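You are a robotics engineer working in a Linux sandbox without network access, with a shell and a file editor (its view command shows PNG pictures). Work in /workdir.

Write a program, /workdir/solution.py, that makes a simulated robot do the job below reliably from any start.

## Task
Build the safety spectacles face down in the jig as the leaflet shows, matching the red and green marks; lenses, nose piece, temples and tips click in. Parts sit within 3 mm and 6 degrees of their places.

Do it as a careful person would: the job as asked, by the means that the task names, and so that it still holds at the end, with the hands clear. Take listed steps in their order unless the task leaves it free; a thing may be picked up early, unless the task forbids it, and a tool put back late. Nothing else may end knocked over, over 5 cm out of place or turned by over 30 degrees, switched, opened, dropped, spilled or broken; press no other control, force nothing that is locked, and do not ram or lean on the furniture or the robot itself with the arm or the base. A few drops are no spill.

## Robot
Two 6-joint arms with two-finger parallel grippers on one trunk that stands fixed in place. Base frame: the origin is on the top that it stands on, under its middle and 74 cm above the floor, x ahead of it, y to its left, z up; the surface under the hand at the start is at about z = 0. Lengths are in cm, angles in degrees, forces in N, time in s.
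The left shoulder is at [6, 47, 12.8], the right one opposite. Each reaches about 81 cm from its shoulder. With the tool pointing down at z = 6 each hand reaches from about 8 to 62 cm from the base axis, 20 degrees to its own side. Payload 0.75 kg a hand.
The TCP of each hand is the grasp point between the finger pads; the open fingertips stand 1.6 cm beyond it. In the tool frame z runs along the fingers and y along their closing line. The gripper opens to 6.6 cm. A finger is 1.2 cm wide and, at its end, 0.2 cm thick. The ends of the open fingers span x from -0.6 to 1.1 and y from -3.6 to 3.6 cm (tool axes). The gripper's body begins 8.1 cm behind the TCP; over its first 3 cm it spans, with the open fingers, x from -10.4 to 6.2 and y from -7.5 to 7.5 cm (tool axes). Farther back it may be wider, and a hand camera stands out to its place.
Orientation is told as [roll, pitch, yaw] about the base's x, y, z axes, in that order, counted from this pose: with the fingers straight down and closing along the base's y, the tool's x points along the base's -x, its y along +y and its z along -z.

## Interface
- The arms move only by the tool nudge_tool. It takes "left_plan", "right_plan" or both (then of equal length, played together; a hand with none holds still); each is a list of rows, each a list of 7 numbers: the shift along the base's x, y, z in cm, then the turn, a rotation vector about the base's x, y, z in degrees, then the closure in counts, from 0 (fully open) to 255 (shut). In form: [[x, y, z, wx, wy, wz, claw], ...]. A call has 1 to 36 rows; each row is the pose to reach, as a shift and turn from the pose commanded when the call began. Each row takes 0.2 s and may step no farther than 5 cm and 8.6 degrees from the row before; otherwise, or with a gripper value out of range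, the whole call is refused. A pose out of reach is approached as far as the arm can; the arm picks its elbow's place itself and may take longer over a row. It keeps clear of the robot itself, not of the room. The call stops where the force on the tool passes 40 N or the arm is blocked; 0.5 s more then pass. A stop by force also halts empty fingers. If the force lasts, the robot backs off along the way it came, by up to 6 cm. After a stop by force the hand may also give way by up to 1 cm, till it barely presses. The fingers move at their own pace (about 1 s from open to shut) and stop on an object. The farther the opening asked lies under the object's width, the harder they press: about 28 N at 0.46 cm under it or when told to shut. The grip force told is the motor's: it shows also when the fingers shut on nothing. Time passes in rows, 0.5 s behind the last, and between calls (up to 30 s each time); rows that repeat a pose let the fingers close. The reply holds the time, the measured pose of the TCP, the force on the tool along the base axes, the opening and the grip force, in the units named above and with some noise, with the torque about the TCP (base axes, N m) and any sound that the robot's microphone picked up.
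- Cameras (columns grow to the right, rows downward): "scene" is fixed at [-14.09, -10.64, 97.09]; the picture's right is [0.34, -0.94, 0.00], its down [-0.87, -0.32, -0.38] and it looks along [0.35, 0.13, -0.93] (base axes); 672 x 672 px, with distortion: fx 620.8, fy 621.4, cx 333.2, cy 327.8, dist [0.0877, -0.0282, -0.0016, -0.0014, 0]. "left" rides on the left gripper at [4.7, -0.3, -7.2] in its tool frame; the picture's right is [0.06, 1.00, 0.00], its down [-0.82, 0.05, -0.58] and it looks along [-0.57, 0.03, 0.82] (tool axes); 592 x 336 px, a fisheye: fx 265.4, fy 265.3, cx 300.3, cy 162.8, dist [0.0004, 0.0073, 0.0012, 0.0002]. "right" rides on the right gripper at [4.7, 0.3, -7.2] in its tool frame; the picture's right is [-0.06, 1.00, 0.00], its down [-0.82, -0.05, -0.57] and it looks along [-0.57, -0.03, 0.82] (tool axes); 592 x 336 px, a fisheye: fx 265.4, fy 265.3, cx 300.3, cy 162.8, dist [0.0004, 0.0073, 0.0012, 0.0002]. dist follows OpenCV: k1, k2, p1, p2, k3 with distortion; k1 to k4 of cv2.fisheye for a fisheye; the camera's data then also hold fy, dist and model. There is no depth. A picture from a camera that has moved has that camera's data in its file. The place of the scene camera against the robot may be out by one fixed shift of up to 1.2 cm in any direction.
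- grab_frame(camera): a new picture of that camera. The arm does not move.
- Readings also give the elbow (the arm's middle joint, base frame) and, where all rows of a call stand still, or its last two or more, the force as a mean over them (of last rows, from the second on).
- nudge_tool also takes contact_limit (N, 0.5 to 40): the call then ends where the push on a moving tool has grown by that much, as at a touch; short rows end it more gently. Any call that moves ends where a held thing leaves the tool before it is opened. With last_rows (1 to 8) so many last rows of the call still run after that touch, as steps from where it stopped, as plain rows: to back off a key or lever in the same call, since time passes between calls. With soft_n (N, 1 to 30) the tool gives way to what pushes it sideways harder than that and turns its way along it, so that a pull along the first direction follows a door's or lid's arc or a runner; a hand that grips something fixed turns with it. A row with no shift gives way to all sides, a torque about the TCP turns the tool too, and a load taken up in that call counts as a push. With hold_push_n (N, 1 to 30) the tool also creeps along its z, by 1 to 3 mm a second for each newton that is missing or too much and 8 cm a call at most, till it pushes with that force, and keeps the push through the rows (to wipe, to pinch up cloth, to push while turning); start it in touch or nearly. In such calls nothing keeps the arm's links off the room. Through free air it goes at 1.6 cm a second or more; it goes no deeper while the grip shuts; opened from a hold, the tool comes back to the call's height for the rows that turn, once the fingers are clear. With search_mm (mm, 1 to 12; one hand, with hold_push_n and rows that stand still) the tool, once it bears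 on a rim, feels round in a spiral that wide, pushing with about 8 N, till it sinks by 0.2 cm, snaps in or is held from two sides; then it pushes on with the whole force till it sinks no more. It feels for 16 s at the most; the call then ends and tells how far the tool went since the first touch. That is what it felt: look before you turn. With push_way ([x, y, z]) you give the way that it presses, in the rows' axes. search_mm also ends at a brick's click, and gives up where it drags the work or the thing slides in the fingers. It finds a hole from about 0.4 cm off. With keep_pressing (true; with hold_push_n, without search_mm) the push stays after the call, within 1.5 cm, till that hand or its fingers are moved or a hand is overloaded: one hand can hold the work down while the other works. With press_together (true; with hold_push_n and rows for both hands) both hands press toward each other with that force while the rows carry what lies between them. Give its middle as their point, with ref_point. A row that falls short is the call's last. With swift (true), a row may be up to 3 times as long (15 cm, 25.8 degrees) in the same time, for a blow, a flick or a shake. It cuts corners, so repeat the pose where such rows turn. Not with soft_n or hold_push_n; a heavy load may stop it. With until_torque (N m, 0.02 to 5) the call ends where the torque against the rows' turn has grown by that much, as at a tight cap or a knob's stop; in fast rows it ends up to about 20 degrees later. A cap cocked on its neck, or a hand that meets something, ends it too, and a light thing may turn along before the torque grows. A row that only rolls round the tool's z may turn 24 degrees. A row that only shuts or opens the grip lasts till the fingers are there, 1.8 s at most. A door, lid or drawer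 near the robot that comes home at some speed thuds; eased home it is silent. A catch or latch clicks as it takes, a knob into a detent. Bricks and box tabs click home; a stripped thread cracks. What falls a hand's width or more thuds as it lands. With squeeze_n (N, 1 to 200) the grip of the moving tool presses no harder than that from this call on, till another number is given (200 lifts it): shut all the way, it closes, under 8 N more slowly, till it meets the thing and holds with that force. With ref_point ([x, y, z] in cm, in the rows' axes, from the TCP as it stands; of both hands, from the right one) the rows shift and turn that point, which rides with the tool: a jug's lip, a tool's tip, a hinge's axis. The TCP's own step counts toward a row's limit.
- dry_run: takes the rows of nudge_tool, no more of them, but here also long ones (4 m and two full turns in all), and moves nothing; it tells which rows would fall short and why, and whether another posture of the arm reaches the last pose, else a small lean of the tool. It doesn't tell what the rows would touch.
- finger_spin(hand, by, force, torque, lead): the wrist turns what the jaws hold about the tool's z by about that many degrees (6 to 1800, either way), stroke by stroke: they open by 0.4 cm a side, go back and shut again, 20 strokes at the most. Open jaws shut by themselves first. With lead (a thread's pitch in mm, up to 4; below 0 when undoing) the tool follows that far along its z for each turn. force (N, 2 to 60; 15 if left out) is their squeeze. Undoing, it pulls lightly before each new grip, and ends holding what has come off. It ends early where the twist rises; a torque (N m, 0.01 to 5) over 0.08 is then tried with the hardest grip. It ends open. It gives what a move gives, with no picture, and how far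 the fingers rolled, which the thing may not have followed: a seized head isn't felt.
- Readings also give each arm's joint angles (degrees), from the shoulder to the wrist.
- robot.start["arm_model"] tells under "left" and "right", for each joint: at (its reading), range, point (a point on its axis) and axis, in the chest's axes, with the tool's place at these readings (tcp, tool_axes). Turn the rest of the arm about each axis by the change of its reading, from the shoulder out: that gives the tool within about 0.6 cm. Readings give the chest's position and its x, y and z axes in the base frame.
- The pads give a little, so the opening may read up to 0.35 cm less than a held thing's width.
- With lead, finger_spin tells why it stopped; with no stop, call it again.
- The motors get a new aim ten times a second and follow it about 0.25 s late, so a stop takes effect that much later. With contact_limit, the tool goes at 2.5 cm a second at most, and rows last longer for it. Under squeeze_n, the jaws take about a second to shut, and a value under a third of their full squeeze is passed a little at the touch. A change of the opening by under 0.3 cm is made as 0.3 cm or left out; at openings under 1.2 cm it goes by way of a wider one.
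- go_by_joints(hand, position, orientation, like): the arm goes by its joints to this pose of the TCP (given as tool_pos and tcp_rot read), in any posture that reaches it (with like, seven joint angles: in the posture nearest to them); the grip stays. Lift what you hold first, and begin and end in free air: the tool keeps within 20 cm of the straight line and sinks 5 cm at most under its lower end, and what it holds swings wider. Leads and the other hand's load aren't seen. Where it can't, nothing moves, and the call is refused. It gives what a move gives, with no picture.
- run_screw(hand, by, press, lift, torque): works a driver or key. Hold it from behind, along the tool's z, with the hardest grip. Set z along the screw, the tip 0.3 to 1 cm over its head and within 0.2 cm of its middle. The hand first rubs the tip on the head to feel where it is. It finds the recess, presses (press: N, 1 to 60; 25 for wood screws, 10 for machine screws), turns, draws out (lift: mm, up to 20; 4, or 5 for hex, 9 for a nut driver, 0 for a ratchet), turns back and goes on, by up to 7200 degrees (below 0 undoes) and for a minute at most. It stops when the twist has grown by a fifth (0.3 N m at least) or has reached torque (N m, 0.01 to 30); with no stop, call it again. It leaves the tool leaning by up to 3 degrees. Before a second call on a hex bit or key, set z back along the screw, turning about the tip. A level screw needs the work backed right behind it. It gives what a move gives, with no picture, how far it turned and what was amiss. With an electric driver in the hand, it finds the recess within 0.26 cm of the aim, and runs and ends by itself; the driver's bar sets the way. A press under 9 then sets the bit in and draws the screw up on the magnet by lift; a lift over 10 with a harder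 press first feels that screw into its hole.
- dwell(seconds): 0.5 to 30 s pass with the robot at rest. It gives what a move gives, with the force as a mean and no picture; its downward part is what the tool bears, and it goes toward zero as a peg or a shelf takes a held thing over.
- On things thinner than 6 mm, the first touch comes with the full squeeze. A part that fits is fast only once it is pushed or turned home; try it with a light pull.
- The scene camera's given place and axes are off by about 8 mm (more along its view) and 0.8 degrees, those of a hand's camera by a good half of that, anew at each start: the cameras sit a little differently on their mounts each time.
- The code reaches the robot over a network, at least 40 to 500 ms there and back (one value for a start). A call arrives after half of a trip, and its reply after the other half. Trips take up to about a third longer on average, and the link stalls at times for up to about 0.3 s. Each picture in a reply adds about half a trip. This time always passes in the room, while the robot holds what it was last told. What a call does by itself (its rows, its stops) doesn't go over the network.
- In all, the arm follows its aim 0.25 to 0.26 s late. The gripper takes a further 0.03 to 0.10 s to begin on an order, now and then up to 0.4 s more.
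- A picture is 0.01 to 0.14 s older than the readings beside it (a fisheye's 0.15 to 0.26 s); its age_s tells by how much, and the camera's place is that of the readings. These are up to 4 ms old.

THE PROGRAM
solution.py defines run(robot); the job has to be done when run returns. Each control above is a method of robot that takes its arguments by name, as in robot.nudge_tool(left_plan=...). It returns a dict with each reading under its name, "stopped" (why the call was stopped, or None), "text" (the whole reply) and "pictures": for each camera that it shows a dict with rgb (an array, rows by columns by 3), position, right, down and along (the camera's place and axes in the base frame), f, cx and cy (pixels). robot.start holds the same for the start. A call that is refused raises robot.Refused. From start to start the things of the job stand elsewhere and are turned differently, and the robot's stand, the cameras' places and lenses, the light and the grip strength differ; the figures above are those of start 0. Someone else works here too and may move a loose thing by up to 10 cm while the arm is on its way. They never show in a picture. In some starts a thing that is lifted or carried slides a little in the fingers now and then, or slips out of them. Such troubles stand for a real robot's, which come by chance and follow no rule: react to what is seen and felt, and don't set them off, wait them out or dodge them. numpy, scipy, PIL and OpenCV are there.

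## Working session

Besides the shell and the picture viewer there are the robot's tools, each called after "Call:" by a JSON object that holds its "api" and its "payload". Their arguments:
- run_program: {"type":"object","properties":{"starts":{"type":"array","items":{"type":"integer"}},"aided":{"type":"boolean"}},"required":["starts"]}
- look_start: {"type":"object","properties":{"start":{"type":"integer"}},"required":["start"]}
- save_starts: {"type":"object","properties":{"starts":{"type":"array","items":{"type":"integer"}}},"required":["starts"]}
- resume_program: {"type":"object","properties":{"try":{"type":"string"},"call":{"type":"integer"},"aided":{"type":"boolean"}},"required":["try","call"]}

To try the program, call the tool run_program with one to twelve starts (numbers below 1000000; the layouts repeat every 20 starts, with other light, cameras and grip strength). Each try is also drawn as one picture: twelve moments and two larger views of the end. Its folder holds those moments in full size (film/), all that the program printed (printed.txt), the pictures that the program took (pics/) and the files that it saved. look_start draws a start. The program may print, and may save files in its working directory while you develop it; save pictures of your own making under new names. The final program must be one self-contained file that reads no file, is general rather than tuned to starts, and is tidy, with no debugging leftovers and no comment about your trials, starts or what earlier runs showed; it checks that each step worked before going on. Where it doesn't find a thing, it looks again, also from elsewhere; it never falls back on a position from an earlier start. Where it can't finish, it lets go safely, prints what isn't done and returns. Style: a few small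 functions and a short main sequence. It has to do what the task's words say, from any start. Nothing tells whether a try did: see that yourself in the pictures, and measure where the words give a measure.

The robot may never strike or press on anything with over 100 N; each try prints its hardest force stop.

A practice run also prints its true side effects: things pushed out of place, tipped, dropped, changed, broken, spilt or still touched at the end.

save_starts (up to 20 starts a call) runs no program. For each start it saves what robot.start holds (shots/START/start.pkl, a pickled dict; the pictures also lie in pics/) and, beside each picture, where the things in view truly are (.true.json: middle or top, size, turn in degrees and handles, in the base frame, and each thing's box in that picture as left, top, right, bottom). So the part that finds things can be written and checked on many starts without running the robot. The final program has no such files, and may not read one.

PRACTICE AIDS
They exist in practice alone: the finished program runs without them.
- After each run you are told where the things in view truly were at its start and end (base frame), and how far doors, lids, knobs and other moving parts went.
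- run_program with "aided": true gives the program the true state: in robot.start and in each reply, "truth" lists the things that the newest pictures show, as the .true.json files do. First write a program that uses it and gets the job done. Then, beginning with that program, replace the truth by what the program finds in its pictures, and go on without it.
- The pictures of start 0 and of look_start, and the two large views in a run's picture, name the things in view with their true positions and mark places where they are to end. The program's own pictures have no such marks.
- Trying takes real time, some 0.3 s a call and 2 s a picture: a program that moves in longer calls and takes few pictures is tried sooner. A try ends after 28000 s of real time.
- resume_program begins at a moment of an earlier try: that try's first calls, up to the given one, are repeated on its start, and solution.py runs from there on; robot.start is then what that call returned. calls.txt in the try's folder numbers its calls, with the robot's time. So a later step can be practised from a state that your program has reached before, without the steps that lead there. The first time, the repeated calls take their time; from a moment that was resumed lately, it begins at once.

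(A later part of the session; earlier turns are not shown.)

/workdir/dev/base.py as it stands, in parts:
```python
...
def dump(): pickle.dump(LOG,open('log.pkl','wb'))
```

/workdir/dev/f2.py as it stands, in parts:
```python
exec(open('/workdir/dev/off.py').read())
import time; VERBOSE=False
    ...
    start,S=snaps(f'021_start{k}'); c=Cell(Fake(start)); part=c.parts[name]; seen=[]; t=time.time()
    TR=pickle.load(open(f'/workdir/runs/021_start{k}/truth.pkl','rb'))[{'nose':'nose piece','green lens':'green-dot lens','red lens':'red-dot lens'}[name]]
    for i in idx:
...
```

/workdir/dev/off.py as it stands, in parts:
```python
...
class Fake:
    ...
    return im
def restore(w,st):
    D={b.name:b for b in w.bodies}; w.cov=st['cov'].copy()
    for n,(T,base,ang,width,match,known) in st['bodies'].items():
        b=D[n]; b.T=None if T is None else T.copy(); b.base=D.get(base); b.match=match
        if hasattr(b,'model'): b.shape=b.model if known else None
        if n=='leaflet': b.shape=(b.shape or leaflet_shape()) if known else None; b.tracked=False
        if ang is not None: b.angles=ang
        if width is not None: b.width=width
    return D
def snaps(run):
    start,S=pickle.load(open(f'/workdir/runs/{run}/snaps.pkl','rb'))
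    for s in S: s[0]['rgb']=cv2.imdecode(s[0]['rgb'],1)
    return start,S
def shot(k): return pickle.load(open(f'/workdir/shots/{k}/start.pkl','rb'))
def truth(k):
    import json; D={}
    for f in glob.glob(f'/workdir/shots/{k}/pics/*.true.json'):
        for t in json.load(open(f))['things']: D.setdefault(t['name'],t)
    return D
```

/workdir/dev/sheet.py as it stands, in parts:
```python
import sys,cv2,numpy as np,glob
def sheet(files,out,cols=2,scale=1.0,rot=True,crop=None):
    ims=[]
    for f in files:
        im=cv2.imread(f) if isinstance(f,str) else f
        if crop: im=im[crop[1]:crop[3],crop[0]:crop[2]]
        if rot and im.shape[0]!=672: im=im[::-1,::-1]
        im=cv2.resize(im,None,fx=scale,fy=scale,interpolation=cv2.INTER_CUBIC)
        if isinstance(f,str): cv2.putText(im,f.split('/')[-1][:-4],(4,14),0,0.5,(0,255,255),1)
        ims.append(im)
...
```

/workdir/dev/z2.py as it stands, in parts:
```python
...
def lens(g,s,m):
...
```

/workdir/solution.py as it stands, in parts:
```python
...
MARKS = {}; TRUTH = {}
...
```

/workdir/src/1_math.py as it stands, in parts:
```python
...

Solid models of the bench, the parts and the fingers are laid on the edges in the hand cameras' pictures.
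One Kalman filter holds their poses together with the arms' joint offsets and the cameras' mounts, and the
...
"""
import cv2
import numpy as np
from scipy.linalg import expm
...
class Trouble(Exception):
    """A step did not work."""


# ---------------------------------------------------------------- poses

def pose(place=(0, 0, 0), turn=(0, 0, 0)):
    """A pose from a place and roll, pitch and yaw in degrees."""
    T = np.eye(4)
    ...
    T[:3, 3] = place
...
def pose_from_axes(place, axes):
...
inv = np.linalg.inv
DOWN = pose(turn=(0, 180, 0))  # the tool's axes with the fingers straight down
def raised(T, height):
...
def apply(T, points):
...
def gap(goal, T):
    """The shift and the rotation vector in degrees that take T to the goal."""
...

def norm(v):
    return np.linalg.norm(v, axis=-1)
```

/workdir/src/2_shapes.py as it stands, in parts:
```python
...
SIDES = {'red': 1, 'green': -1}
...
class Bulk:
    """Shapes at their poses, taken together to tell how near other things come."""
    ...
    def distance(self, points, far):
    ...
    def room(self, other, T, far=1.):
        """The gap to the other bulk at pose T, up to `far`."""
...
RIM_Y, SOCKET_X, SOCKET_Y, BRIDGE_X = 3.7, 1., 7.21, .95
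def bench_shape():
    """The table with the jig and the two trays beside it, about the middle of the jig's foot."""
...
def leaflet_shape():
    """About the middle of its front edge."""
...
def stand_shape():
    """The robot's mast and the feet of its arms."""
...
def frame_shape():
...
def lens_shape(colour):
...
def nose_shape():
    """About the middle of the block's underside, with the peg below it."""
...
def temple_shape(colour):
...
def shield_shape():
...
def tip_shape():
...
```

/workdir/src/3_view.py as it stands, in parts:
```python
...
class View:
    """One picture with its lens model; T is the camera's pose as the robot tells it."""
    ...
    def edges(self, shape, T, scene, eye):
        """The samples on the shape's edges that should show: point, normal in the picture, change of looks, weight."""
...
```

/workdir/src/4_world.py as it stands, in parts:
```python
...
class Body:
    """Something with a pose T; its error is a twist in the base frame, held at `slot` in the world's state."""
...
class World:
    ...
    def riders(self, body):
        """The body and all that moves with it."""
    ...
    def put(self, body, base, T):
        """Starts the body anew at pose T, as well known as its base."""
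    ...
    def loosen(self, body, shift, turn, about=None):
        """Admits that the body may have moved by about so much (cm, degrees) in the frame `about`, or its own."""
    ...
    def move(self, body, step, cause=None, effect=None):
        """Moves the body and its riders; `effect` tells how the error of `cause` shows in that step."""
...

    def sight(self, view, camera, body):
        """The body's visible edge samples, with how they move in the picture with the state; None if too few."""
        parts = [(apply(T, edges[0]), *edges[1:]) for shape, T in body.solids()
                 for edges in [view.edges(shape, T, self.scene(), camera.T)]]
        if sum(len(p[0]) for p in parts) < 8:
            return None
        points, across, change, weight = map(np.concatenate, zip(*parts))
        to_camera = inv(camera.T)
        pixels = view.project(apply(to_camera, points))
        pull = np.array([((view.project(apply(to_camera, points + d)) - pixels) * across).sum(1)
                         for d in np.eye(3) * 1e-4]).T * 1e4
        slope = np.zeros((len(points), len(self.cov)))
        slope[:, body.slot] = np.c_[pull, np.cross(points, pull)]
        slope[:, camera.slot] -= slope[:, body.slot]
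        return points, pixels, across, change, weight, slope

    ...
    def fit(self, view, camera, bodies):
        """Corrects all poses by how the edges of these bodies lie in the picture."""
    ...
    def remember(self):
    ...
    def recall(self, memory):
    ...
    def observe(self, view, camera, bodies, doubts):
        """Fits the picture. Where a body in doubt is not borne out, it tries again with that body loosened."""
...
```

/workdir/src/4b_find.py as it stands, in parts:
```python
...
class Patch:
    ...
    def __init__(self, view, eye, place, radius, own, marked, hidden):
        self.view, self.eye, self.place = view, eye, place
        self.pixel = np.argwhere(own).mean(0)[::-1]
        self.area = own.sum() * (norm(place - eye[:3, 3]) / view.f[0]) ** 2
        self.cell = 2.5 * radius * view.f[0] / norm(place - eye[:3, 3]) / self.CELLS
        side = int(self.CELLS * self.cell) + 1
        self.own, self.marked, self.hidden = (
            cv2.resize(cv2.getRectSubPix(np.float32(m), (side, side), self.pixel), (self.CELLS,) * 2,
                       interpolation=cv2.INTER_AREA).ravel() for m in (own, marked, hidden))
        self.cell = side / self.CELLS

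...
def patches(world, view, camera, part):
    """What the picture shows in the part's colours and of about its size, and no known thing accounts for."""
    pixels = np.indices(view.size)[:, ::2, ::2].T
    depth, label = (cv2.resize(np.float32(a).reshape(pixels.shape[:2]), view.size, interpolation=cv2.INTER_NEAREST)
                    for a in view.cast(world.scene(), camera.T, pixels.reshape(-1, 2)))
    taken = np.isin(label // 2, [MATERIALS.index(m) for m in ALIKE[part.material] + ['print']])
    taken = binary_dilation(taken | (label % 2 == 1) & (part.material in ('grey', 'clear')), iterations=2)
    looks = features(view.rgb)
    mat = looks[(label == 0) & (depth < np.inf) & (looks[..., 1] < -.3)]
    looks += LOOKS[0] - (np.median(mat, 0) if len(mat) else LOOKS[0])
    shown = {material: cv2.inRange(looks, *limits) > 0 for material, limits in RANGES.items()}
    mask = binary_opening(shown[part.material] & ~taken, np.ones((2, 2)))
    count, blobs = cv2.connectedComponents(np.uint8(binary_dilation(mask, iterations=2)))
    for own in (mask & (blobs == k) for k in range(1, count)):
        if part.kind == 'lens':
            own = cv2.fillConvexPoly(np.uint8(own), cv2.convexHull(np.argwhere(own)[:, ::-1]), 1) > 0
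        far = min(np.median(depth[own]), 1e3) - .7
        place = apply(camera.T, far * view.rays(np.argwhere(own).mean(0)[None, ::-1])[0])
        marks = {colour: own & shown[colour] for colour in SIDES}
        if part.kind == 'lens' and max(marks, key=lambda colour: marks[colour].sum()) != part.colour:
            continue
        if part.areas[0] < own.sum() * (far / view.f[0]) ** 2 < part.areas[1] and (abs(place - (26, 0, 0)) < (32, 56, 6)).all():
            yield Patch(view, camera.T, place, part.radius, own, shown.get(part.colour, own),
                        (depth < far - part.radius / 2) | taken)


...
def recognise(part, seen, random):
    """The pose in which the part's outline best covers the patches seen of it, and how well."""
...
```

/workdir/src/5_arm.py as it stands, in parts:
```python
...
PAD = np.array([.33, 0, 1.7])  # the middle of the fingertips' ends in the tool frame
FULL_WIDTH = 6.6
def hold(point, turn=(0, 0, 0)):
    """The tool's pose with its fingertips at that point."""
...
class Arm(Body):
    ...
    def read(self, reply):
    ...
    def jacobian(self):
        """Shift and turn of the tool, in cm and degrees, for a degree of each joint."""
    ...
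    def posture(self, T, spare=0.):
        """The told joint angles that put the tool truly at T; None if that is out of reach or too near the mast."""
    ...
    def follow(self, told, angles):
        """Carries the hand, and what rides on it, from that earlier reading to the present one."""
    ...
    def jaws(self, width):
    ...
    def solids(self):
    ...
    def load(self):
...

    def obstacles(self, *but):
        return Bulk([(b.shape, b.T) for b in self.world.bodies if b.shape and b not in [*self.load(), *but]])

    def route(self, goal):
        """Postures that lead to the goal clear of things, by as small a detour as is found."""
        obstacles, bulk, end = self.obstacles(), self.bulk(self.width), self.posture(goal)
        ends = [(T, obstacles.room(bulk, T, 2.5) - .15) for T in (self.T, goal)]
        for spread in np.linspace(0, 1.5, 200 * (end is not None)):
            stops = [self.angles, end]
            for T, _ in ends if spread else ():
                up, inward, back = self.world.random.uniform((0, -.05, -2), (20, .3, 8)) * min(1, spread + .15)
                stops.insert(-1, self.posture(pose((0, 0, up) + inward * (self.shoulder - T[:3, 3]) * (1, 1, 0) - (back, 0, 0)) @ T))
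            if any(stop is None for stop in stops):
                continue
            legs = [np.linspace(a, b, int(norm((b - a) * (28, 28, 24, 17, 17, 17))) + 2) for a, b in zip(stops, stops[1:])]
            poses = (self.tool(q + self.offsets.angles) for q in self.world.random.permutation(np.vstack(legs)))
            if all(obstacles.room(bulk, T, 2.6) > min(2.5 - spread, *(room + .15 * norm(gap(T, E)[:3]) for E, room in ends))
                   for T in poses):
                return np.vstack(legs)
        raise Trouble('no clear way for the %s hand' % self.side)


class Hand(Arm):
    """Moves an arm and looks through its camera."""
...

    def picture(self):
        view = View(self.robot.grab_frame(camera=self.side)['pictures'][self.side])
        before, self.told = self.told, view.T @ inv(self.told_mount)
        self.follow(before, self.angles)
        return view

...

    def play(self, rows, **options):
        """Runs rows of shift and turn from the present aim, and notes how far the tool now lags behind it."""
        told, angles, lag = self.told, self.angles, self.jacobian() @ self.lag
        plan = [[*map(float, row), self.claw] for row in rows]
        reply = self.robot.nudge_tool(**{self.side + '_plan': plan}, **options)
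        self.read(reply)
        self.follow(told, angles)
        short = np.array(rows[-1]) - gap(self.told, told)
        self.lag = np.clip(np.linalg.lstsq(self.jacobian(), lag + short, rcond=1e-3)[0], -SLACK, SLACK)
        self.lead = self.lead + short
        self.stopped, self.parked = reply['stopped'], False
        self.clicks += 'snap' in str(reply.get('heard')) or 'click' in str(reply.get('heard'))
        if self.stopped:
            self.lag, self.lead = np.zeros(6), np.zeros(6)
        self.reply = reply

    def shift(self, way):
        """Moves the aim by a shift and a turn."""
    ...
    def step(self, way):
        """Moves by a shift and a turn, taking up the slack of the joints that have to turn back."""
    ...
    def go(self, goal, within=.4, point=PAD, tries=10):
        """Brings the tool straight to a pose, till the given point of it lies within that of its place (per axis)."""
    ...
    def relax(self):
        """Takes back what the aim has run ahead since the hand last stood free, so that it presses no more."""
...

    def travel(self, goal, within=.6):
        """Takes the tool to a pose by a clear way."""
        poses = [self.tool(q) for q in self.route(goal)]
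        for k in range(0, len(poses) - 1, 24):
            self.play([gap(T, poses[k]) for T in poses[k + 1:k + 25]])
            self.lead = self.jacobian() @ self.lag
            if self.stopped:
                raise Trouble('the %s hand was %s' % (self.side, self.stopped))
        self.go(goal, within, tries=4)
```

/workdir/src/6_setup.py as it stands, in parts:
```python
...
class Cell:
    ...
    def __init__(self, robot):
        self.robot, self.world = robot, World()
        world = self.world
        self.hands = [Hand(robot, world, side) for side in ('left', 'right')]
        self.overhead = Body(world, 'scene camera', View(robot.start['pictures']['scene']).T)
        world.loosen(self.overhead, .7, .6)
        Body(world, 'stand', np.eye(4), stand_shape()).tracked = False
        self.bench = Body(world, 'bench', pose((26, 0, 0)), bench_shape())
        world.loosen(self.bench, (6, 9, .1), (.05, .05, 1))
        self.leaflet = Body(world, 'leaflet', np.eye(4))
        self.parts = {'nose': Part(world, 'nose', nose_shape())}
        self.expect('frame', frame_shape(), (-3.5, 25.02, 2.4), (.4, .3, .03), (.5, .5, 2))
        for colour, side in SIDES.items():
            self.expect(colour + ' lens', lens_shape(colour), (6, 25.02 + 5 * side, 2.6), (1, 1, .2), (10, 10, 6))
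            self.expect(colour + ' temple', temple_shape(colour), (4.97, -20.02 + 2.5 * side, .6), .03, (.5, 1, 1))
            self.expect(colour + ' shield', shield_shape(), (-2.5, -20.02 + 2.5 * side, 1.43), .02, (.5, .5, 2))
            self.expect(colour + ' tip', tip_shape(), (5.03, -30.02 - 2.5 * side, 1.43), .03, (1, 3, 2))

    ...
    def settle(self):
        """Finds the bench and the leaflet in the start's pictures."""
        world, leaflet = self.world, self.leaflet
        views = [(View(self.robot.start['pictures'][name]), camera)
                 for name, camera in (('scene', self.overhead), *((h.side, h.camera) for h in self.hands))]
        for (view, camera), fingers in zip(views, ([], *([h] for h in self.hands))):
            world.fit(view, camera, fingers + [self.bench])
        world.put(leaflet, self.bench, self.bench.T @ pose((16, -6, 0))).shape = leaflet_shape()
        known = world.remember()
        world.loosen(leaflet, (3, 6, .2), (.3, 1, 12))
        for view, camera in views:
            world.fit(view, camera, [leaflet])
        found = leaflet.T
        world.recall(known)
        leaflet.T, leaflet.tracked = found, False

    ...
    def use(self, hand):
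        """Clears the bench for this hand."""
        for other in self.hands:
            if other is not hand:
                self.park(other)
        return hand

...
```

View /tmp/a.png

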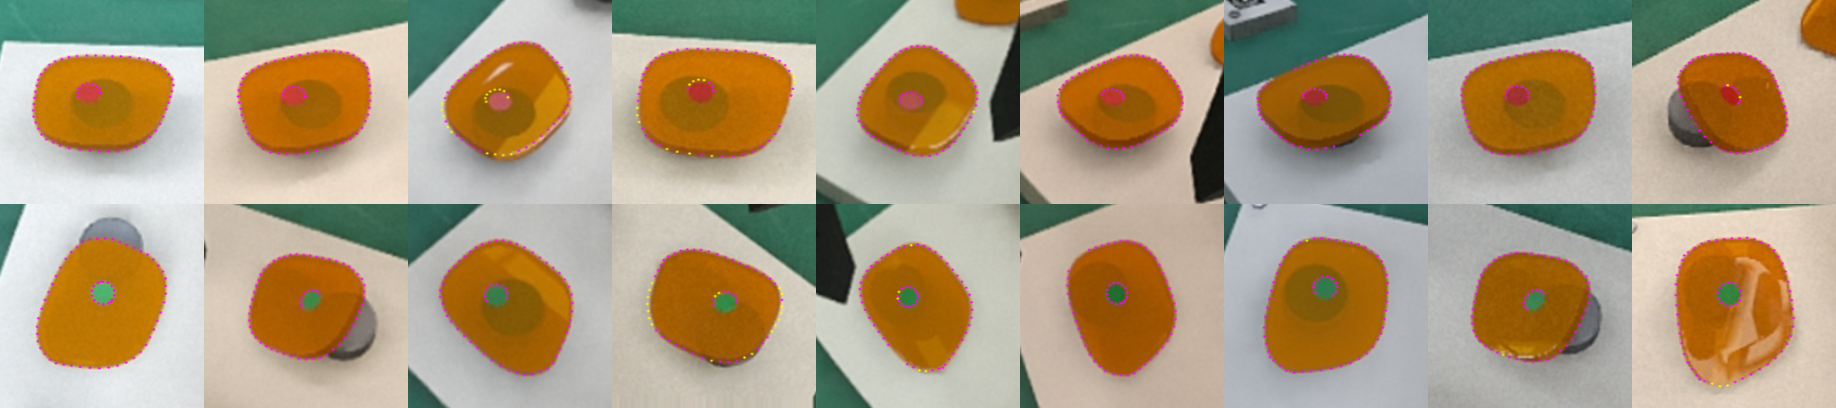

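```bash
cd /workdir && git init -q . 2>/dev/null; printf 'runs\nshots\npics\nstart0\n*.pkl\n' > .gitignore; git add -A >/dev/null 2>&1; git -c user.name=x -c user.email=x@x commit -qm wip; mv src/4b_find.py src/5_find.py; mv src/5_arm.py src/6_arm.py; mv src/6_setup.py src/7_cell.py
python - <<'E'
s=open('src/1_math.py').read()
s=s.replace('''import cv2
import numpy''','''from collections import namedtuple
from itertools import product

import cv2
import numpy''')
s=s.replace('''    """A step did not work."""
''','''    """A step did not work."""


def expect(holds, otherwise):
    if not holds:
        raise Trouble(otherwise)
''')
s=s.replace('''def norm(v):''','''def lean(direction):
    """Degrees from straight up."""
    return np.degrees(np.arctan2(norm(direction[:2]), direction[2]))


def norm(v):''')
open('src/1_math.py','w').write(s)

s=open('src/5_find.py').read()
s=s.replace("part.material","part.kind.material").replace("part.areas","part.kind.areas").replace("part.kind == 'lens'","part.kind is LENS")
s=s.replace("        self.area = own.sum() * (norm(place - eye[:3, 3]) / view.f[0]) ** 2\n","")
open('src/5_find.py','w').write(s)

s=open('src/6_arm.py').read()
a=s.index("    def picture(self):"); b=s.index("    def play(self")
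s=s[:a]+'''    def listen(self, reply):
        self.clicks += any(word in str(reply.get('heard')) for word in ('snap', 'click'))
        return reply

    def look(self, *watched):
        """Takes a picture; what the hand holds and the watched parts may turn out to have shifted."""
        view = View(self.listen(self.robot.grab_frame(camera=self.side))['pictures'][self.side])
        before, self.told = self.told, view.T @ inv(self.told_mount)
        self.follow(before, self.angles)
        doubts = [(b, ((.25 * k, .03, .25 * k), (1, 7 * k, 1), self.T @ pose(PAD))) for b in self.load()[:1] for k in (1, 3)]
        doubts += [(b, (.25, 2.5)) for b in watched]
        self.world.observe(view, self.camera, [b for b in self.world.bodies if b.solids() and b.tracked], doubts)
        return view

'''+s[b:]
s=s.replace("reply = self.robot.nudge_tool(**{self.side + '_plan': plan}, **options)","reply = self.listen(self.robot.nudge_tool(**{self.side + '_plan': plan}, **options))")
s=s.replace("        self.clicks += 'snap' in str(reply.get('heard')) or 'click' in str(reply.get('heard'))\n","")
s=s.replace("        if self.stopped:\n            self.lag, self.lead = np.zeros(6), np.zeros(6)\n        self.reply = reply\n","        if self.stopped or options:\n            self.lag, self.lead = np.zeros(6), np.zeros(6)\n")
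s=s.replace("""            if self.stopped:
                raise Trouble('the %s hand was %s' % (self.side, self.stopped))
""","""            expect(not self.stopped, f'the {self.side} hand was stopped: {self.stopped}')
""").replace("raise Trouble('no clear way for the %s hand' % self.side)","raise Trouble(f'no clear way for the {self.side} hand')")
s=s.replace('''    def obstacles(self, *but):
        return Bulk([(b.shape, b.T) for b in self.world.bodies if b.shape and b not in [*self.load(), *but]])
''','''    def clears(self, obstacles, T, width):
        return (obstacles.room(Bulk(self.jaws(width)), T, .1) > .03
                and obstacles.room(Bulk([(self.gripper, np.eye(4))]), T, 1) > .8)

    def strain(self, *poses):
        """How awkward the worst of these poses is for the arm."""
        postures = [self.posture(T, 1.5) for T in poses]
        return max(np.inf if q is None else abs(q) @ (0, 0, .6, .3, 0, .4) for q in postures)
''').replace("self.obstacles(), self.bulk","self.world.obstacles(self), self.bulk")
open('src/6_arm.py','w').write(s)

s=open('src/4_world.py').read()
s=s.replace('''    def sight(self''','''    def obstacles(self, but):
        return Bulk([(body.shape, body.T) for body in self.bodies if body.shape and body not in self.riders(but)])

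    def sight(self''')
open('src/4_world.py','w').write(s)
E
cat > src/7_cell.py <<'E'


# ---------------------------------------------------------------- the cell

# A pinch closes along the y of its frame, the fingertips `depth` beyond its origin; it serves best at `pitch`.
Pinch = namedtuple('Pinch', 'origin turn width depth pitch cost')
# Areas bound a part's outline in square cm; at `mouth` over its seat it first meets what takes it.
Kind = namedtuple('Kind', 'material areas mouth pinches')
ALONG_X, ALONG_Y = (0, 0, 90), (0, 0, 0)
FRAME = Kind('blue', (6, 45), .6, [Pinch((BRIDGE_X, 0, .3), ALONG_X, 1.26, .1, -12, 0),
                                   *(Pinch((0, 3.3 * side, .3), ALONG_X, 4.8, .1, -12, 4) for side in (1, -1))])
LENS = Kind('amber', (5, 26), .25, [Pinch((0, 0, .3), ALONG_X, 3.89, .05, -15, 0)])
NOSE = Kind('grey', (1.5, 9), .52, [Pinch((.15, 0, .5), ALONG_Y, 1.52, .2, -10, 0),
                                    Pinch((.1, 0, .19), (90, 0, 0), 1.42, .35, 0, 2),
                                    *(Pinch((.2, .22 * side, .22), (45 * side, 0, 0), 1.72, .3, 0, 2) for side in (1, -1))])
TEMPLE = Kind('blue', (1, 11), .82, [Pinch((0, 0, 3.6), ALONG_Y, .39, .6, -35, 0), Pinch((0, 0, 3.4), ALONG_X, .88, .35, -40, 1)])
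SHIELD = Kind('clear', (1.5, 14), 10.45, [Pinch((-1.38, 0, .85), ALONG_X, 4.02, .35, -40, 0),
                                          Pinch((0, 0, 1.2), ALONG_Y, .78, .4, -35, 4)])
TIP = Kind('orange', (1, 8), 1.66, [Pinch((0, 0, 1.2), ALONG_X, 1.01, .35, -50, 0), Pinch((0, 0, 1.2), ALONG_Y, .61, .5, -50, 4)])


class Part(Body):
    """A part of the spectacles, which belongs at `place` on `home`. Its shape is None while it has to be found."""

    def __init__(self, world, name, kind, model, home, place):
        super().__init__(world, name, np.eye(4))
        self.kind, self.model, self.home, self.place = kind, model, home, place
        self.colour, self.radius = name.split()[0], norm(np.ptp(model.wire, axis=0)) / 2
        self.clicked = False

    def seat(self, offset=(0, 0, 0)):
        return self.home.T @ pose(np.add(self.place, offset))

    def height(self):
        return (inv(self.seat()) @ self.T)[2, 3]

    def near_seat(self, aside, above, turn):
        way = gap(inv(self.seat()) @ self.T, np.eye(4))
        return bool(self.shape) and norm(way[:2]) < aside and abs(way[2]) < above and norm(way[3:]) < turn

    def seen(self):
        return (self.match or 0) > .5

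    def done(self):
        if self.kind is FRAME:
            return self.near_seat(.25, .17, 2.5)
        return self.near_seat(.3, .3, 9) if self.kind is SHIELD else self.clicked


class Cell:
    """The robot's two hands, the bench and the parts, these in the order in which they go in."""

    def __init__(self, robot):
        self.robot, self.world, self.parts = robot, World(), []
        world = self.world
        self.hands = [Hand(robot, world, side) for side in ('left', 'right')]
        self.overhead = Body(world, 'scene camera', View(robot.start['pictures']['scene']).T)
        world.loosen(self.overhead, .7, .6)
        Body(world, 'stand', np.eye(4), stand_shape()).tracked = False
        self.bench = Body(world, 'bench', pose((26, 0, 0)), bench_shape())
        world.loosen(self.bench, (6, 9, .1), (.05, .05, 1))
        self.leaflet = Body(world, 'leaflet', np.eye(4))
        frame = self.frame = self.add('frame', FRAME, frame_shape(), self.bench, (0, 0, 3.01),
                                      (-3.5, 25.02, 2.4), (.4, .3, .03), (.5, .5, 2))
        for colour, side in SIDES.items():
            self.add(colour + ' lens', LENS, lens_shape(colour), frame, (0, RIM_Y * side, .29), (6, 25.02 + 5 * side, 2.6))
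        self.add('nose piece', NOSE, nose_shape(), frame, (BRIDGE_X, 0, .59), (-3, -30.02, 1.43))
        temples = {side: self.add(colour + ' temple', TEMPLE, temple_shape(colour), frame, (SOCKET_X, SOCKET_Y * side, .28),
                                  (4.97, -20.02 + 2.5 * side, .6), .03, (.5, 1, 1)) for colour, side in reversed(SIDES.items())}
        for colour, side in reversed(SIDES.items()):
            self.add(colour + ' side shield', SHIELD, shield_shape(), temples[side], (0, 0, .8),
                     (-2.5, -20.02 + 2.5 * side, 1.43), .02, (.5, .5, 2))
        for colour, side in SIDES.items():
            self.add(colour + ' side ear tip', TIP, tip_shape(), temples[side], (0, 0, 9.59),
                     (5.03, -30.02 - 2.5 * side, 1.43), .03, (1, 3, 2))

    def add(self, name, kind, model, home, place, holder, *play):
        """A part is first looked for at its holder in the tray; where that leaves it little play, by its edges."""
        part = self.world.put(Part(self.world, name, kind, model, home, place), self.bench, self.bench.T @ pose(holder))
        if play:
            part.shape = model
            self.world.loosen(part, *play)
        self.parts.append(part)
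        return part

    def settle(self):
        """Finds the bench and the leaflet in the start's pictures."""
        world, leaflet = self.world, self.leaflet
        views = [(View(self.robot.start['pictures'][name]), camera)
                 for name, camera in (('scene', self.overhead), *((h.side, h.camera) for h in self.hands))]
        for (view, camera), fingers in zip(views, ([], *([h] for h in self.hands))):
            world.fit(view, camera, fingers + [self.bench])
        world.put(leaflet, self.bench, self.bench.T @ pose((16, -6, 0))).shape = leaflet_shape()
        known = world.remember()
        world.loosen(leaflet, (3, 6, .2), (.3, 1, 12))
        for view, camera in views:
            world.fit(view, camera, [leaflet])
        found = leaflet.T
        world.recall(known)
        leaflet.T, leaflet.tracked = found, False

    def park(self, hand):
        if not hand.parked:
            side = np.sign(hand.shoulder[1])
            hand.travel(hold((27, 44 * side, 24), (0, 0, -20 * side)), 2)
            hand.parked = True

    def use(self, hand):
        """Clears the bench for this hand."""
        for other in self.hands:
            if other is not hand:
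                self.park(other)
        return hand

    def look_at(self, target, distance, earlier=()):
        """Brings the nearer hand's camera to see a point, from another side than the earlier places."""
        hand = self.use(min(self.hands, key=lambda h: norm(h.shoulder - target) + 6 * h.parked))
        if hand.width < FULL_WIDTH - .5:
            hand.grip(FULL_WIDTH)
        eye = (inv(hand.T) @ hand.camera.T)[:3, 3]
        obstacles, bulk, choices = self.world.obstacles(hand), hand.bulk(hand.width), []
        for yaw, pitch in product(range(0, 360, 20), (15, 0, -15, -30)):
            T = pose(target, (0, pitch, yaw)) @ DOWN @ pose(-eye - distance * np.array([-.37, 0, .93]))
            angles, sight = hand.posture(T, .5), apply(T, eye) - target
            if angles is not None and all(norm(target + sight - place) > .5 * distance for place in earlier):
                hidden = 1.5 - obstacles.distance(target + np.linspace(2.5 / distance, 1, 30)[:, None] * sight, 1.5)
                choices.append((norm(angles - hand.angles) + abs(pitch) / 40 + 2 * hidden + 20 * (2 - obstacles.room(bulk, T, 2)), T))
        if not choices:
            return []
        hand.travel(min(choices, key=lambda choice: choice[0])[1], 1.2)
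        return [(hand.look(), hand.camera)]

    def leads(self, part):
        """Places where a lost part may be: where it was, and what the scene camera and the hands show of its colour."""
        last = np.append(part.T[:2, 3], np.clip(part.T[2, 3], 1, 3))
        if part.kind is not NOSE or part.base is not self.bench:
            yield last
        for hand in self.hands:
            self.park(hand)
        view = View(self.robot.grab_frame(camera='scene')['pictures']['scene'])
        self.world.fit(view, self.overhead, [self.bench])
        usual = np.mean(part.kind.areas)
        found = sorted(patches(self.world, view, self.overhead, part),
                       key=lambda patch: norm(patch.place - last) / 25 + abs(np.log(patch.area / usual)))
        yield from (patch.place for patch in found[:3])
        stations = [np.array((x, y, 1.)) for x in (9, 25, 40) for y in (-38, -14, 10, 34)]
        for station in sorted(stations, key=lambda station: norm(station - last)):
            for view, camera in self.look_at(station, 28):
                yield from [patch.place for patch in patches(self.world, view, camera, part) if norm(patch.place - station) < 16]

    def examine(self, part, place):
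        """Looks at a place from two sides; if the part lies there, it is known from then on."""
        eyes, seen = [], []
        while len(seen) < 2 and len(eyes) < 3:
            for view, camera in self.look_at(place, 11 + 2.2 * part.radius, eyes) or [(None, None)]:
                near = [p for p in patches(self.world, view, camera, part) if norm(p.place - place) < 6] if view else []
            if not near:
                return False
            patch = min(near, key=lambda p: norm(p.place - place))
            eyes.append(camera.T[:3, 3])
            seen += [patch] * int(norm(patch.place - place) < 3.5)
            place = patch.place
        T, agreement = recognise(part, seen, self.world.random) if len(seen) > 1 else (None, 0)
        if agreement > .55:
            self.world.move(part, T @ inv(part.T))
            self.world.put(part, self.bench, T).shape = part.model
            self.world.loosen(part, (.2, .2, .6), 5, pose_from_axes(place, camera.T[:3, :3].T))
            self.world.fit(view, camera, [part])
            part.shape = part.model if part.seen() else None
        return bool(part.shape)

    def find(self, part):
        expect(any(self.examine(part, place) for place in self.leads(part)), 'it is nowhere to be seen')
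E
cat > src/8_skills.py <<'E'


# ---------------------------------------------------------------- choosing grips

Grip = namedtuple('Grip', 'hand T pinch opening direct')  # T is the tool's pose on the part
BACK = pose((0, 0, -4))  # from where the fingers go in
LIFT = 3.5
SLIDE = 2.5  # a shield is let go this far over its seat


def laid(T):
    """The turn that brings a part held by this grip as near upright as the table leaves room for the hand."""
    axis = np.cross(-T[:3, 2], (0, 0, 1))
    most = 40 if abs(T[2, 1]) > .4 else 55
    return Rotation.from_rotvec(axis / (norm(axis) + 1e-9) * max(0, lean(-T[:3, 2]) - most), degrees=True)


def grips(cell, part):
    """All the grips that a hand reaches, each with its cost; those that reach the seat too are also given as direct."""
    for pinch, flip, pitch, hand in product(part.kind.pinches, (0, 180), range(-180, 180, 5), cell.hands):
        T = pose(pinch.origin, pinch.turn) @ hold((0, 0, 0), (0, pitch, flip)) @ pose((0, 0, pinch.depth))
        pick, slant = part.T @ T, lean(-(part.T @ T)[:3, 2])
        if slant > 62:
            continue
        cost = pinch.cost + max(0, slant - 45) / 5 + hand.strain(pick, pick @ BACK, raised(pick, LIFT))
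        costs = {True: abs(pitch - pinch.pitch) / 8 + hand.strain(*seat_poses(part, T)) if abs(pitch) < 66 else np.inf,
                 False: 20 + np.degrees(laid(T).magnitude()) / 4 + slant / 20}
        for direct, (shallow, margin) in product(costs, ((0, 1.4), (0, .7), (.15, .7), (.3, .7), (.45, .7), (.6, .7))):
            if cost + costs[direct] < np.inf and shallow < pinch.depth + .3:
                yield (cost + costs[direct] + 6 * shallow - margin,
                       Grip(hand, T @ pose((0, 0, -shallow)), pinch, pinch.width + margin, direct))


def seat_poses(part, T):
    low = part.seat((0, 0, SLIDE if part.kind is SHIELD else .25)) @ T
    return low, low @ BACK, part.seat((0, 0, part.kind.mouth + 2.5)) @ T


def choose_grip(cell, part):
    others, own = cell.world.obstacles(part), Bulk([(b.shape, inv(part.T) @ b.T) for b in cell.world.riders(part) if b.shape])
    for _, grip in sorted(grips(cell, part), key=lambda choice: choice[0]):
        poses = [part.T @ grip.T, part.T @ grip.T @ BACK, *(seat_poses(part, grip.T) if grip.direct else ())]
        if grip.hand.clears(own, grip.T, grip.pinch.width + .3) and all(grip.hand.clears(others, T, grip.opening) for T in poses):
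            return grip
    raise Trouble('there is no room to grip it')


# ---------------------------------------------------------------- handling parts

def confirm(hand, part):
    """Looks whether the part still lies where it is thought to."""
    hand.look(part)
    if not part.seen():
        part.shape = None
        raise Trouble('it is not where it was')


def holds(hand, part):
    return part.base is hand and hand.width > part.grip.pinch.width / 2 - .05


def take(cell, part):
    grip = part.grip = choose_grip(cell, part)
    hand = cell.use(grip.hand)
    hand.grip(grip.opening)
    hand.travel(part.T @ grip.T @ BACK)
    confirm(hand, part)
    hand.go(part.T @ grip.T @ pose((0, 0, -1.6)), .25)
    confirm(hand, part)
    hand.go(part.T @ grip.T, .09, tries=14)
    hand.grip(0)
    if not -.45 < hand.width - grip.pinch.width < .3:
        hand.grip(grip.opening)
        hand.withdraw()
        cell.world.loosen(part, .3, 4)
        raise Trouble('the fingers missed it')
    part.base = hand
    aside = apply(inv(hand.T) @ part.T, grip.pinch.origin)[1]
    cell.world.move(part, pose(-aside * hand.T[:3, 1]))
    cell.world.loosen(part, .05, (1.5, 2, 1.5), hand.T @ pose(PAD))
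    for height in (.7, 1, LIFT - 1.7):
        hand.step(np.r_[0, 0, height, 0, 0, 0])
    check_load(hand, part)
    return hand


def check_load(hand, part):
    expect(holds(hand, part), 'it slipped out of the fingers')
    hand.world.loosen(part, (.02, .005, .02), (.2, .7, .2), hand.T @ pose(PAD))
    hand.look(part.home)


def carried(hand, part, goal):
    """The tool's pose that brings the part to the goal."""
    return goal @ inv(part.T) @ hand.T


def sink(hand, part, seat, floor, pace, give):
    """Lowers the part in short steps, steering it, till it clicks or is `floor` over `seat`; False if it comes to rest first."""
    clicks, owed, height = hand.clicks, 0, (inv(seat) @ part.T)[2, 3]
    while height > floor and hand.clicks == clicks:
        way = .6 * gap(carried(hand, part, seat @ pose((0, 0, height))), hand.T)
        down = min(pace, max(.15, height - floor))
        hand.shift(way - np.r_[0, 0, down, 0, 0, 0])
        before, height = height, (inv(seat) @ part.T)[2, 3]
        owed = max(0, owed + down - (before - height))
        if hand.clicks == clicks and (owed > give or hand.stopped):
            return False
    return True


def hover(hand, part, aside):
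    """Brings the part just over the mouth of its seat, from above, so that the joints' slack is taken up."""
    mouth, origin = part.kind.mouth, (inv(hand.T) @ part.T)[:3, 3]
    hand.go(carried(hand, part, part.seat((*aside, mouth + 1.9))), .3, origin)
    check_load(hand, part)
    hand.step(gap(carried(hand, part, part.seat((*aside, mouth + 1.2))), hand.T))
    sink(hand, part, part.seat((*aside, 0)), mouth + .7, .2, 1.5)
    check_load(hand, part)
    sink(hand, part, part.seat((*aside, 0)), mouth + .3, .15, 1.2)
    hand.lead = hand.jacobian() @ hand.lag


def lay(hand, part, seat):
    sink(hand, part, seat, -.3, .2, .6)
    return part.height() < part.kind.mouth - .05


def plug(hand, part, seat):
    clicks = hand.clicks
    hand.play([np.zeros(6)] * 5, hold_push_n=15, push_way=[0, 0, -1], search_mm=3)
    if hand.clicks == clicks and part.height() < part.kind.mouth - .2:
        sink(hand, part, part.T @ pose((0, 0, -part.height())), -.6, .3, 2.5)
    return hand.clicks > clicks


def thread(hand, part, seat):
    clicks = hand.clicks
    if not sink(hand, part, seat, part.kind.mouth - .45, .2, .55):
        return False
    if part.kind is SHIELD:
        sink(hand, part, part.seat(), SLIDE, .5, .8)
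        return part.height() < part.kind.mouth - 1.5
    sink(hand, part, part.seat(), -.6, .3, 2.5)
    return hand.clicks > clicks


def insert(cell, hand, part):
    """Tries the part in its seat, each time a little farther from where the seat is seen to be."""
    way_in = {FRAME.mouth: lay, LENS.mouth: lay, NOSE.mouth: plug, TEMPLE.mouth: plug}.get(part.kind.mouth, thread)
    hand.travel(carried(hand, part, part.seat((0, 0, part.kind.mouth + 2.5))))
    for aside in ((0, 0), (0, 0), (0, .07), (0, -.07), (.07, 0), (-.07, 0), (0, .14), (0, -.14)):
        hover(hand, part, aside)
        inside = way_in(hand, part, part.seat((*aside, 0)))
        hand.relax()
        cell.world.loosen(cell.frame, (.06, .06, .01), (.1, .2, .4))
        if inside:
            return
        hand.step(np.r_[0, 0, part.kind.mouth + 1.9 - part.height(), 0, 0, 0])
        cell.world.loosen(part, (.05, .01, .05), (.5, 2, .5), hand.T @ pose(PAD))
    raise Trouble('it does not go in')


def let_go(hand, part, base):
    hand.grip(part.grip.opening)
    part.base = base
    hand.withdraw()


def press(cell, hand, lens):
    """Pushes a lens home with the shut fingertips."""
    clicks, yaw = hand.clicks, np.degrees(np.arctan2(*-(inv(lens.seat()) @ hand.T)[1::-1, 0]))
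    touch = lens.seat((0, 0, .44)) @ hold((0, 0, 0), (0, 0, yaw))
    hand.grip(0)
    hand.go(raised(touch, 1.5), .2)
    hand.step(gap(raised(touch, .5), hand.T))
    hand.lead = hand.jacobian() @ hand.lag
    sink(hand, hand, touch @ pose(PAD) @ DOWN, -.6, .4, 3)
    hand.relax()
    hand.withdraw()
    return hand.clicks > clicks


def set_down(cell, hand, part):
    """Lays the part on a free place of the table, as near upright as the hand can."""
    T = inv(part.T) @ hand.T
    tilt = np.eye(4)
    tilt[:3, :3] = laid(T).as_matrix()
    tilt = raised(tilt, -apply(tilt, part.model.wire)[:, 2].min())
    obstacles, bulk, choices = cell.world.obstacles(hand), hand.bulk(part.grip.opening), []
    for x, y in product(range(12, 44, 3), range(-40, 41, 4)):
        if obstacles.distance(np.array([(x, y, .5)]), 1) > 0 and obstacles.distance(np.array([(x, y, 5.)]), 6) > 4.9:
            for yaw in range(-180, 180, 30):
                goal = pose((x, y, 0), (0, 0, yaw)) @ tilt
                cost = hand.strain(goal @ T, raised(goal @ T, 3)) + norm(goal[:3, 3] - cell.bench.T[:3, 3]) / 10 + abs(yaw) / 45
                choices.append((cost, goal))
    goal = next((goal for cost, goal in sorted(choices, key=lambda choice: choice[0])
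                 if cost < np.inf and obstacles.room(bulk, raised(goal @ T, 2.5), 3) > 2.2), None)
    expect(goal is not None, 'there is no free place to lay it down')
    hand.travel(raised(goal @ T, 2.5))
    hand.look()
    hand.step(gap(raised(goal @ T, 1), hand.T))
    sink(hand, part, goal, -1, .3, .7)
    hand.relax()
    let_go(hand, part, None)
    part.shape = None


def mount(cell, part):
    """Brings one part from wherever it is into its seat, or at least into a better position for that."""
    if not part.shape:
        cell.find(part)
    hand = part.base if part.base in cell.hands else take(cell, part)
    if not part.grip.direct:
        return set_down(cell, hand, part)
    clicks = hand.clicks
    insert(cell, hand, part)
    let_go(hand, part, part.home)
    if part.kind is not FRAME:
        cell.world.put(part, part.home, part.seat() if part.kind is SHIELD else part.T)
    cell.world.loosen(part, (.06, .06, .1), 1)
    hand.look(cell.frame, part)
    if part.kind is LENS and hand.clicks == clicks and part.near_seat(.2, .3, 5):
        press(cell, hand, part)
        cell.world.loosen(part, .05, 1)
        hand.look(cell.frame, part)
    part.clicked = hand.clicks > clicks
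    expect(part.done(), 'it is not in its seat')


def recover(cell):
    """After a trouble: empty hands get clear, and what has left a hand has to be found again."""
    for hand, part in product(cell.hands, cell.parts):
        if part.base is hand and not holds(hand, part):
            part.base = part.shape = None
            hand.grip(part.grip.opening)
            hand.step(np.r_[0, 0, 3, 0, 0, 0])


def run(robot):
    cell = Cell(robot)
    cell.settle()
    tries = dict.fromkeys(cell.parts, 0)
    while (part := next((part for part in cell.parts if not part.done()), None)) and tries[part] < 6:
        tries[part] += 1
        try:
            mount(cell, part)
        except (Trouble, robot.Refused) as trouble:
            print(f'{part.name}: {trouble}')
            recover(cell)
    for hand in cell.hands:
        cell.park(hand)
    missing = [part.name for part in cell.parts if not part.done()]
    print('Not done: ' + ', '.join(missing) if missing else 'The spectacles are built.')
E
python - <<'E'
s=open('/workdir/src/6_arm.py').read()
s=s.replace('''    def travel(self''','''    def withdraw(self):
        """Draws the fingers back along themselves."""
        start = self.T
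        for back in (.8, 2, 4):
            self.step(gap(start @ pose((0, 0, -back)), self.T))
        self.lead = self.jacobian() @ self.lag

    def travel(self''')
open('/workdir/src/6_arm.py','w').write(s)
s=open('/workdir/src/5_find.py').read()
s=s.replace("        self.cell = 2.5","        self.area = own.sum() * (norm(place - eye[:3, 3]) / view.f[0]) ** 2\n        self.cell = 2.5")
open('/workdir/src/5_find.py','w').write(s)
E
```

```text
bash: git: command not found
```

```bash
cd /workdir && rm -f .gitignore && sed -i 's/if b.solids() and b.tracked\]/if b.shape and b.tracked]/' src/6_arm.py && cat > dev/dbg.py <<'E'

import pickle as _pk, time as _tm, traceback as _tb
np.set_printoptions(precision=2, suppress=True, linewidth=200)
SNAPS = []; VERBOSE = True; LOG = []; MARKS = {}; TRUTH = {}; CELL = [None]; NOW = [0, 0.]; STATE = None; ONLY = None
def log(*a): LOG.append('%4d %5.0f ' % tuple(NOW) + ' '.join(map(str, a)))
def short(n): return ''.join(x[:3] for x in n.split() if x not in ('side', 'ear'))
def world_state(w): return dict(cov=w.cov.copy(), bodies={b.name: (None if b.T is None else b.T.copy(), getattr(b, 'base', None) and b.base.name, getattr(b, 'angles', None), getattr(b, 'width', None), b.match, b.shape is not None) for b in w.bodies})
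def rel(a, b):
    T = inv(a.T if hasattr(a, 'T') and not isinstance(a, np.ndarray) else a) @ (b if isinstance(b, np.ndarray) else b.T)
    return np.r_[T[:3, 3], Rotation.from_matrix(T[:3, :3]).as_euler('xyz', degrees=True)]
_vinit = View.__init__
def vinit(s, p): _vinit(s, p); s.pic = p
View.__init__ = vinit
def snapping(f):
    def g(w, view, camera, bodies, *a):
        if getattr(w, 'inner', 0): return f(w, view, camera, bodies, *a)
        before = world_state(w); t = _tm.process_time(); w.inner = 1
        try: f(w, view, camera, bodies, *a)
        finally: w.inner = 0
        pic = dict(view.pic); pic['rgb'] = cv2.imencode('.jpg', np.asarray(pic['rgb'], np.uint8), [1, 97, cv2.IMWRITE_JPEG_SAMPLING_FACTOR, cv2.IMWRITE_JPEG_SAMPLING_FACTOR_444])[1]
        SNAPS.append((pic, camera.name, [b.name for b in bodies], before, world_state(w)))
        watch = [d[0] for d in (a[0] if a else [])]
        moved = ''.join(' |%s moved %s' % (short(b.name), rel(inv(before['bodies'][camera.name][0]) @ before['bodies'][b.name][0], inv(camera.T) @ b.T)) for b in dict.fromkeys(watch))
        log('   look', len(SNAPS) - 1, camera.name[:1], '%.1fs' % (_tm.process_time() - t), ' '.join('%s:%.2f' % (short(b.name), b.match) for b in bodies if b.match is not None and (b.match < .6 or b.name in ('bench', 'frame') or b in watch or len(bodies) < 3)), moved)
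    return g
World.fit = snapping(World.fit); World.observe = snapping(World.observe)
class Counted:
    def __init__(s, robot, start=None): s.robot, s.Refused = robot, robot.Refused; s.start = start or robot.start
    def __getattr__(s, k):
        def call(**kw):
            r = getattr(s.robot, k)(**kw); NOW[0] += 1; NOW[1] = r.get('time_s', 0)
            for t in r.get('truth') or []: TRUTH[t['name']] = t
            if r.get('heard') or r.get('stopped'): log('   !!', r.get('heard'), r.get('stopped'))
            if 'search_mm' in kw: log('   search', [l for l in r['text'].split('\n') if not l.startswith(('left', 'right', 'chest', 'time', 'truth'))][:3])
            return r
        return call
def mark(c, name):
    extra = {b.name: {k: v for k, v in vars(b).items() if isinstance(v, (np.ndarray, int, float, str, bool, np.floating, np.integer, np.bool_)) and k != 'slot'} for b in c.world.bodies}
    MARKS[name] = (NOW[0], world_state(c.world), extra); log('MARK', name)
def restore(w, st):
    D = {b.name: b for b in w.bodies}; w.cov = st['cov'].copy()
    for n, (T, base, ang, width, match, known) in st['bodies'].items():
        b = D[n]; b.T = None if T is None else T.copy(); b.base = D.get(base); b.match = match
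        if hasattr(b, 'model'): b.shape = b.model if known else None
        if n == 'leaflet': b.shape = (b.shape or leaflet_shape()) if known else None; b.tracked = False
        if ang is not None: b.angles = ang
        if width is not None: b.width = width
    return D
def state_of(a):
    out = []
    for x in a:
        if isinstance(x, Part): out += [short(x.name), rel(x.seat(), x)]
        elif isinstance(x, Hand): out += [x.side[0], 'w%.2f' % x.width, 'F', x.force.round(0), 'lead', x.lead[:3]]
    return out
def traced(f, entry=False):
    def g(*a, **k):
        t = _tm.process_time()
        try: r = f(*a, **k)
        except Trouble as e: log(' ', f.__name__, 'TROUBLE', e); raise
        show = (r.hand.side, 'direct' if r.direct else 'STAGE', 'w', r.pinch.width, 'open %.1f' % r.opening, rel(np.eye(4), r.T @ pose(PAD) @ DOWN), '%.1fs' % (_tm.process_time() - t)) if isinstance(r, Grip) else (rel(np.eye(4), r[0]), '%.2f' % r[1]) if f.__name__ == 'recognise' else (r,) if isinstance(r, (bool, np.bool_)) else ()
        log(' ', f.__name__, *show, *state_of(a), *([np.array(a[-1])] if f.__name__ in ('examine', 'hover') else []), *(['inhand', rel(a[1].T @ a[1].grip.T, r)] if f.__name__ == 'take' else []))
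        return r
    return g
for _n in 'choose_grip take hover lay plug thread press set_down recognise let_go sink'.split():
    if _n in globals(): globals()[_n] = traced(globals()[_n])
Cell.examine = traced(Cell.examine)
_go = Hand.go
def go(s, goal, within=.4, *a, **k):
    n = NOW[0]; r = _go(s, goal, within, *a, **k)
    if np.min(within) < .15 or not r: log('   go', r, NOW[0] - n, rel(goal @ pose(PAD), s.T @ pose(PAD)), s.force.round(0))
    return r
Hand.go = go
_mount = mount
def mount(c, part):
    CELL[0] = c; name = short(part.name)
    if ONLY and name not in ONLY: raise SystemExit
    mark(c, name + str(sum(k.startswith(name) for k in MARKS)))
    try: _mount(c, part)
    except Trouble as e: log('TROUBLE', part.name, e); raise
    finally: log('END', short(part.name), part.done(), rel(part.seat(), part), 'frame', rel(c.frame.seat(), c.frame))
_settle = Cell.settle
def settle(c):
    if not STATE: return _settle(c)
    n, st, extra = RESUME[1]; D = restore(c.world, st); NOW[0] = n
    for name, b in D.items(): vars(b).update(extra[name])
Cell.settle = settle
_run = run
def run(robot):
    global RESUME
    if STATE:
        import base64, zlib
        RESUME = _pk.loads(zlib.decompress(base64.b64decode(STATE)))
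    robot = Counted(robot, STATE and RESUME[0])
    try: _run(robot)
    except SystemExit: pass
    except Exception: log(_tb.format_exc()); raise
    finally:
        if CELL[0]:
            for p in CELL[0].parts: log('FINAL', short(p.name), p.done(), rel(p.seat(), p))
        open('log.txt', 'w').write('\n'.join(LOG) + '\n')
        _pk.dump((dict(robot.start), SNAPS), open('snaps.pkl', 'wb')); _pk.dump(MARKS, open('marks.pkl', 'wb')); _pk.dump(TRUTH, open('truth.pkl', 'wb'))
E
python - <<'E'
s=open('/workdir/dev/off.py').read()
a=s.index('def restore'); b=s.index('def snaps')
open('/workdir/dev/off.py','w').write(s[:a]+s[b:])
E
cat > dev/g0.py <<'E'
exec(open('/workdir/dev/off.py').read())
import time
for k in map(int,sys.argv[1:]):
    c=Cell(Fake(shot(k))); c.settle(); TR=truth(k); print('layout',k,c.bench.T[:2,3])
    for p in c.parts:
        if p.kind is LENS: p.shape=p.model
        if p.kind is NOSE:
            t=TR.get('nose piece')
            if t: p.T=pose((*t['centre'][:2],0),(0,0,t['yaw']+90))@pose((.9,0,.66),(0,-12.8,0)); p.shape=p.model
        if p.shape:
            t0=time.time()
            try:
                g=choose_grip(c,p); print('  ',short(p.name).ljust(7),g.hand.side[0],'D' if g.direct else 'S','w',g.pinch.width,'%.1f'%g.opening,rel(np.eye(4),g.T@pose(PAD)@DOWN).round(1),'%.1fs'%(time.time()-t0))
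            except Trouble as e: print('  ',p.name,e,'%.1fs'%(time.time()-t0))
        p.shape=p.model; c.world.move(p,p.seat()@inv(p.T)); p.base=p.home
E
python dev/g0.py 0 4 6 1
```

```text
layout 0 [25.78  1.75]
   fra     l D w 1.26 2.7 [  1.   -0.    0.2   0.  -10.  -90. ] 0.3s
   redlen  l D w 3.89 5.3 [ -0.   -0.    0.3   0.  -15.  -90. ] 0.1s
   grelen  l D w 3.89 5.3 [ -0.   -0.    0.3   0.  -15.  -90. ] 0.1s
   nospie  r D w 1.52 2.9 [  0.1   0.    0.3   0.  -10.  180. ] 0.2s
   gretem  r D w 0.39 1.8 [ -0.3   0.    3.1   0.  -35.  180. ] 0.2s
   redtem  r D w 0.88 2.3 [  0.    0.2   3.1   0.  -30.   90. ] 0.2s
   greshi  r D w 4.02 5.4 [ -1.4   0.2   0.6   0.  -40.   90. ] 0.2s
   redshi  r D w 4.02 5.4 [ -1.4   0.2   0.6   0.  -35.   90. ] 0.2s
   redtip  r D w 1.01 2.4 [  0.    0.3   1.   -0.  -50.   90. ] 0.2s
   gretip  r D w 1.01 2.4 [  0.    0.3   1.   -0.  -50.   90. ] 0.2s
layout 4 [26.01 11.73]
   fra     l D w 1.26 2.7 [  1.   -0.    0.2   0.  -10.  -90. ] 0.3s
   redlen  l D w 3.89 5.3 [ -0.   -0.    0.3   0.  -15.  -90. ] 0.1s
   grelen  l D w 3.89 5.3 [ -0.   -0.    0.3   0.  -15.  -90. ] 0.1s
   nospie  r S w 1.52 2.9 [  0.1   0.    0.3   0.  -10.  180. ] 0.4s
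   gretem  r D w 0.39 1.8 [  0.3   0.    3.1   0.  -35.    0. ] 0.2s
   redtem  l D w 0.39 1.8 [  0.3   0.    3.1   0.  -35.    0. ] 0.2s
   greshi  l D w 4.02 5.4 [ -1.4  -0.2   0.6   0.  -35.  -90. ] 0.2s
   redshi  l D w 4.02 5.4 [ -1.4  -0.1   0.5   0.  -20.  -90. ] 0.2s
   redtip  r D w 1.01 2.4 [  0.    0.3   1.   -0.  -50.   90. ] 0.2s
   gretip  r D w 1.01 2.4 [  0.    0.3   1.   -0.  -50.   90. ] 0.2s
layout 6 [21.37 -7.53]
   fra     l D w 1.26 2.7 [  1.   -0.    0.2   0.  -10.  -90. ] 0.3s
   redlen  l D w 3.89 5.3 [ -0.   -0.    0.3   0.  -15.  -90. ] 0.1s
   grelen  l D w 3.89 5.3 [ -0.   -0.    0.3   0.  -15.  -90. ] 0.1s
   nospie  r D w 1.52 2.9 [  0.1   0.    0.3   0.  -10.  180. ] 0.3s
   gretem  r D w 0.39 1.8 [ -0.3   0.    3.1   0.  -35.  180. ] 0.2s
   redtem  r D w 0.88 2.3 [  0.    0.2   3.1   0.  -30.   90. ] 0.2s
   greshi  r D w 4.02 5.4 [ -1.4   0.1   0.5  -0.  -25.   90. ] 0.2s
   redshi  r D w 4.02 5.4 [ -1.4   0.2   0.6   0.  -35.   90. ] 0.2s
   redtip  r D w 1.01 2.4 [  0.    0.3   1.   -0.  -50.   90. ] 0.2s
   gretip  r D w 1.01 2.4 [  0.    0.3   1.   -0.  -50.   90. ] 0.2s
layout 1 [31.14  7.25]
   fra     l D w 1.26 2.7 [  1.   -0.    0.2   0.  -10.  -90. ] 0.3s
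   redlen  l D w 3.89 5.3 [ -0.   -0.    0.3   0.  -15.  -90. ] 0.1s
   grelen  l D w 3.89 5.3 [ -0.   -0.    0.3   0.  -15.  -90. ] 0.1s
   nospie  l D w 1.52 2.9 [  0.2   0.    0.3   0.  -10.    0. ] 0.3s
   gretem  r D w 0.39 1.8 [  0.3   0.    3.1   0.  -35.    0. ] 0.2s
   redtem  r S w 0.39 1.8 [  0.3   0.    3.1   0.  -35.    0. ] 0.7s
   greshi  l D w 4.02 5.4 [ -1.4  -0.2   0.6   0.  -35.  -90. ] 0.2s
   redshi  l D w 4.02 5.4 [ -1.4  -0.1   0.5   0.  -20.  -90. ] 0.2s
   redtip  r D w 1.01 2.4 [  0.    0.3   1.   -0.  -50.   90. ] 0.2s
   gretip  r D w 1.01 2.4 [  0.    0.3   1.   -0.  -50.   90. ] 0.2s
```

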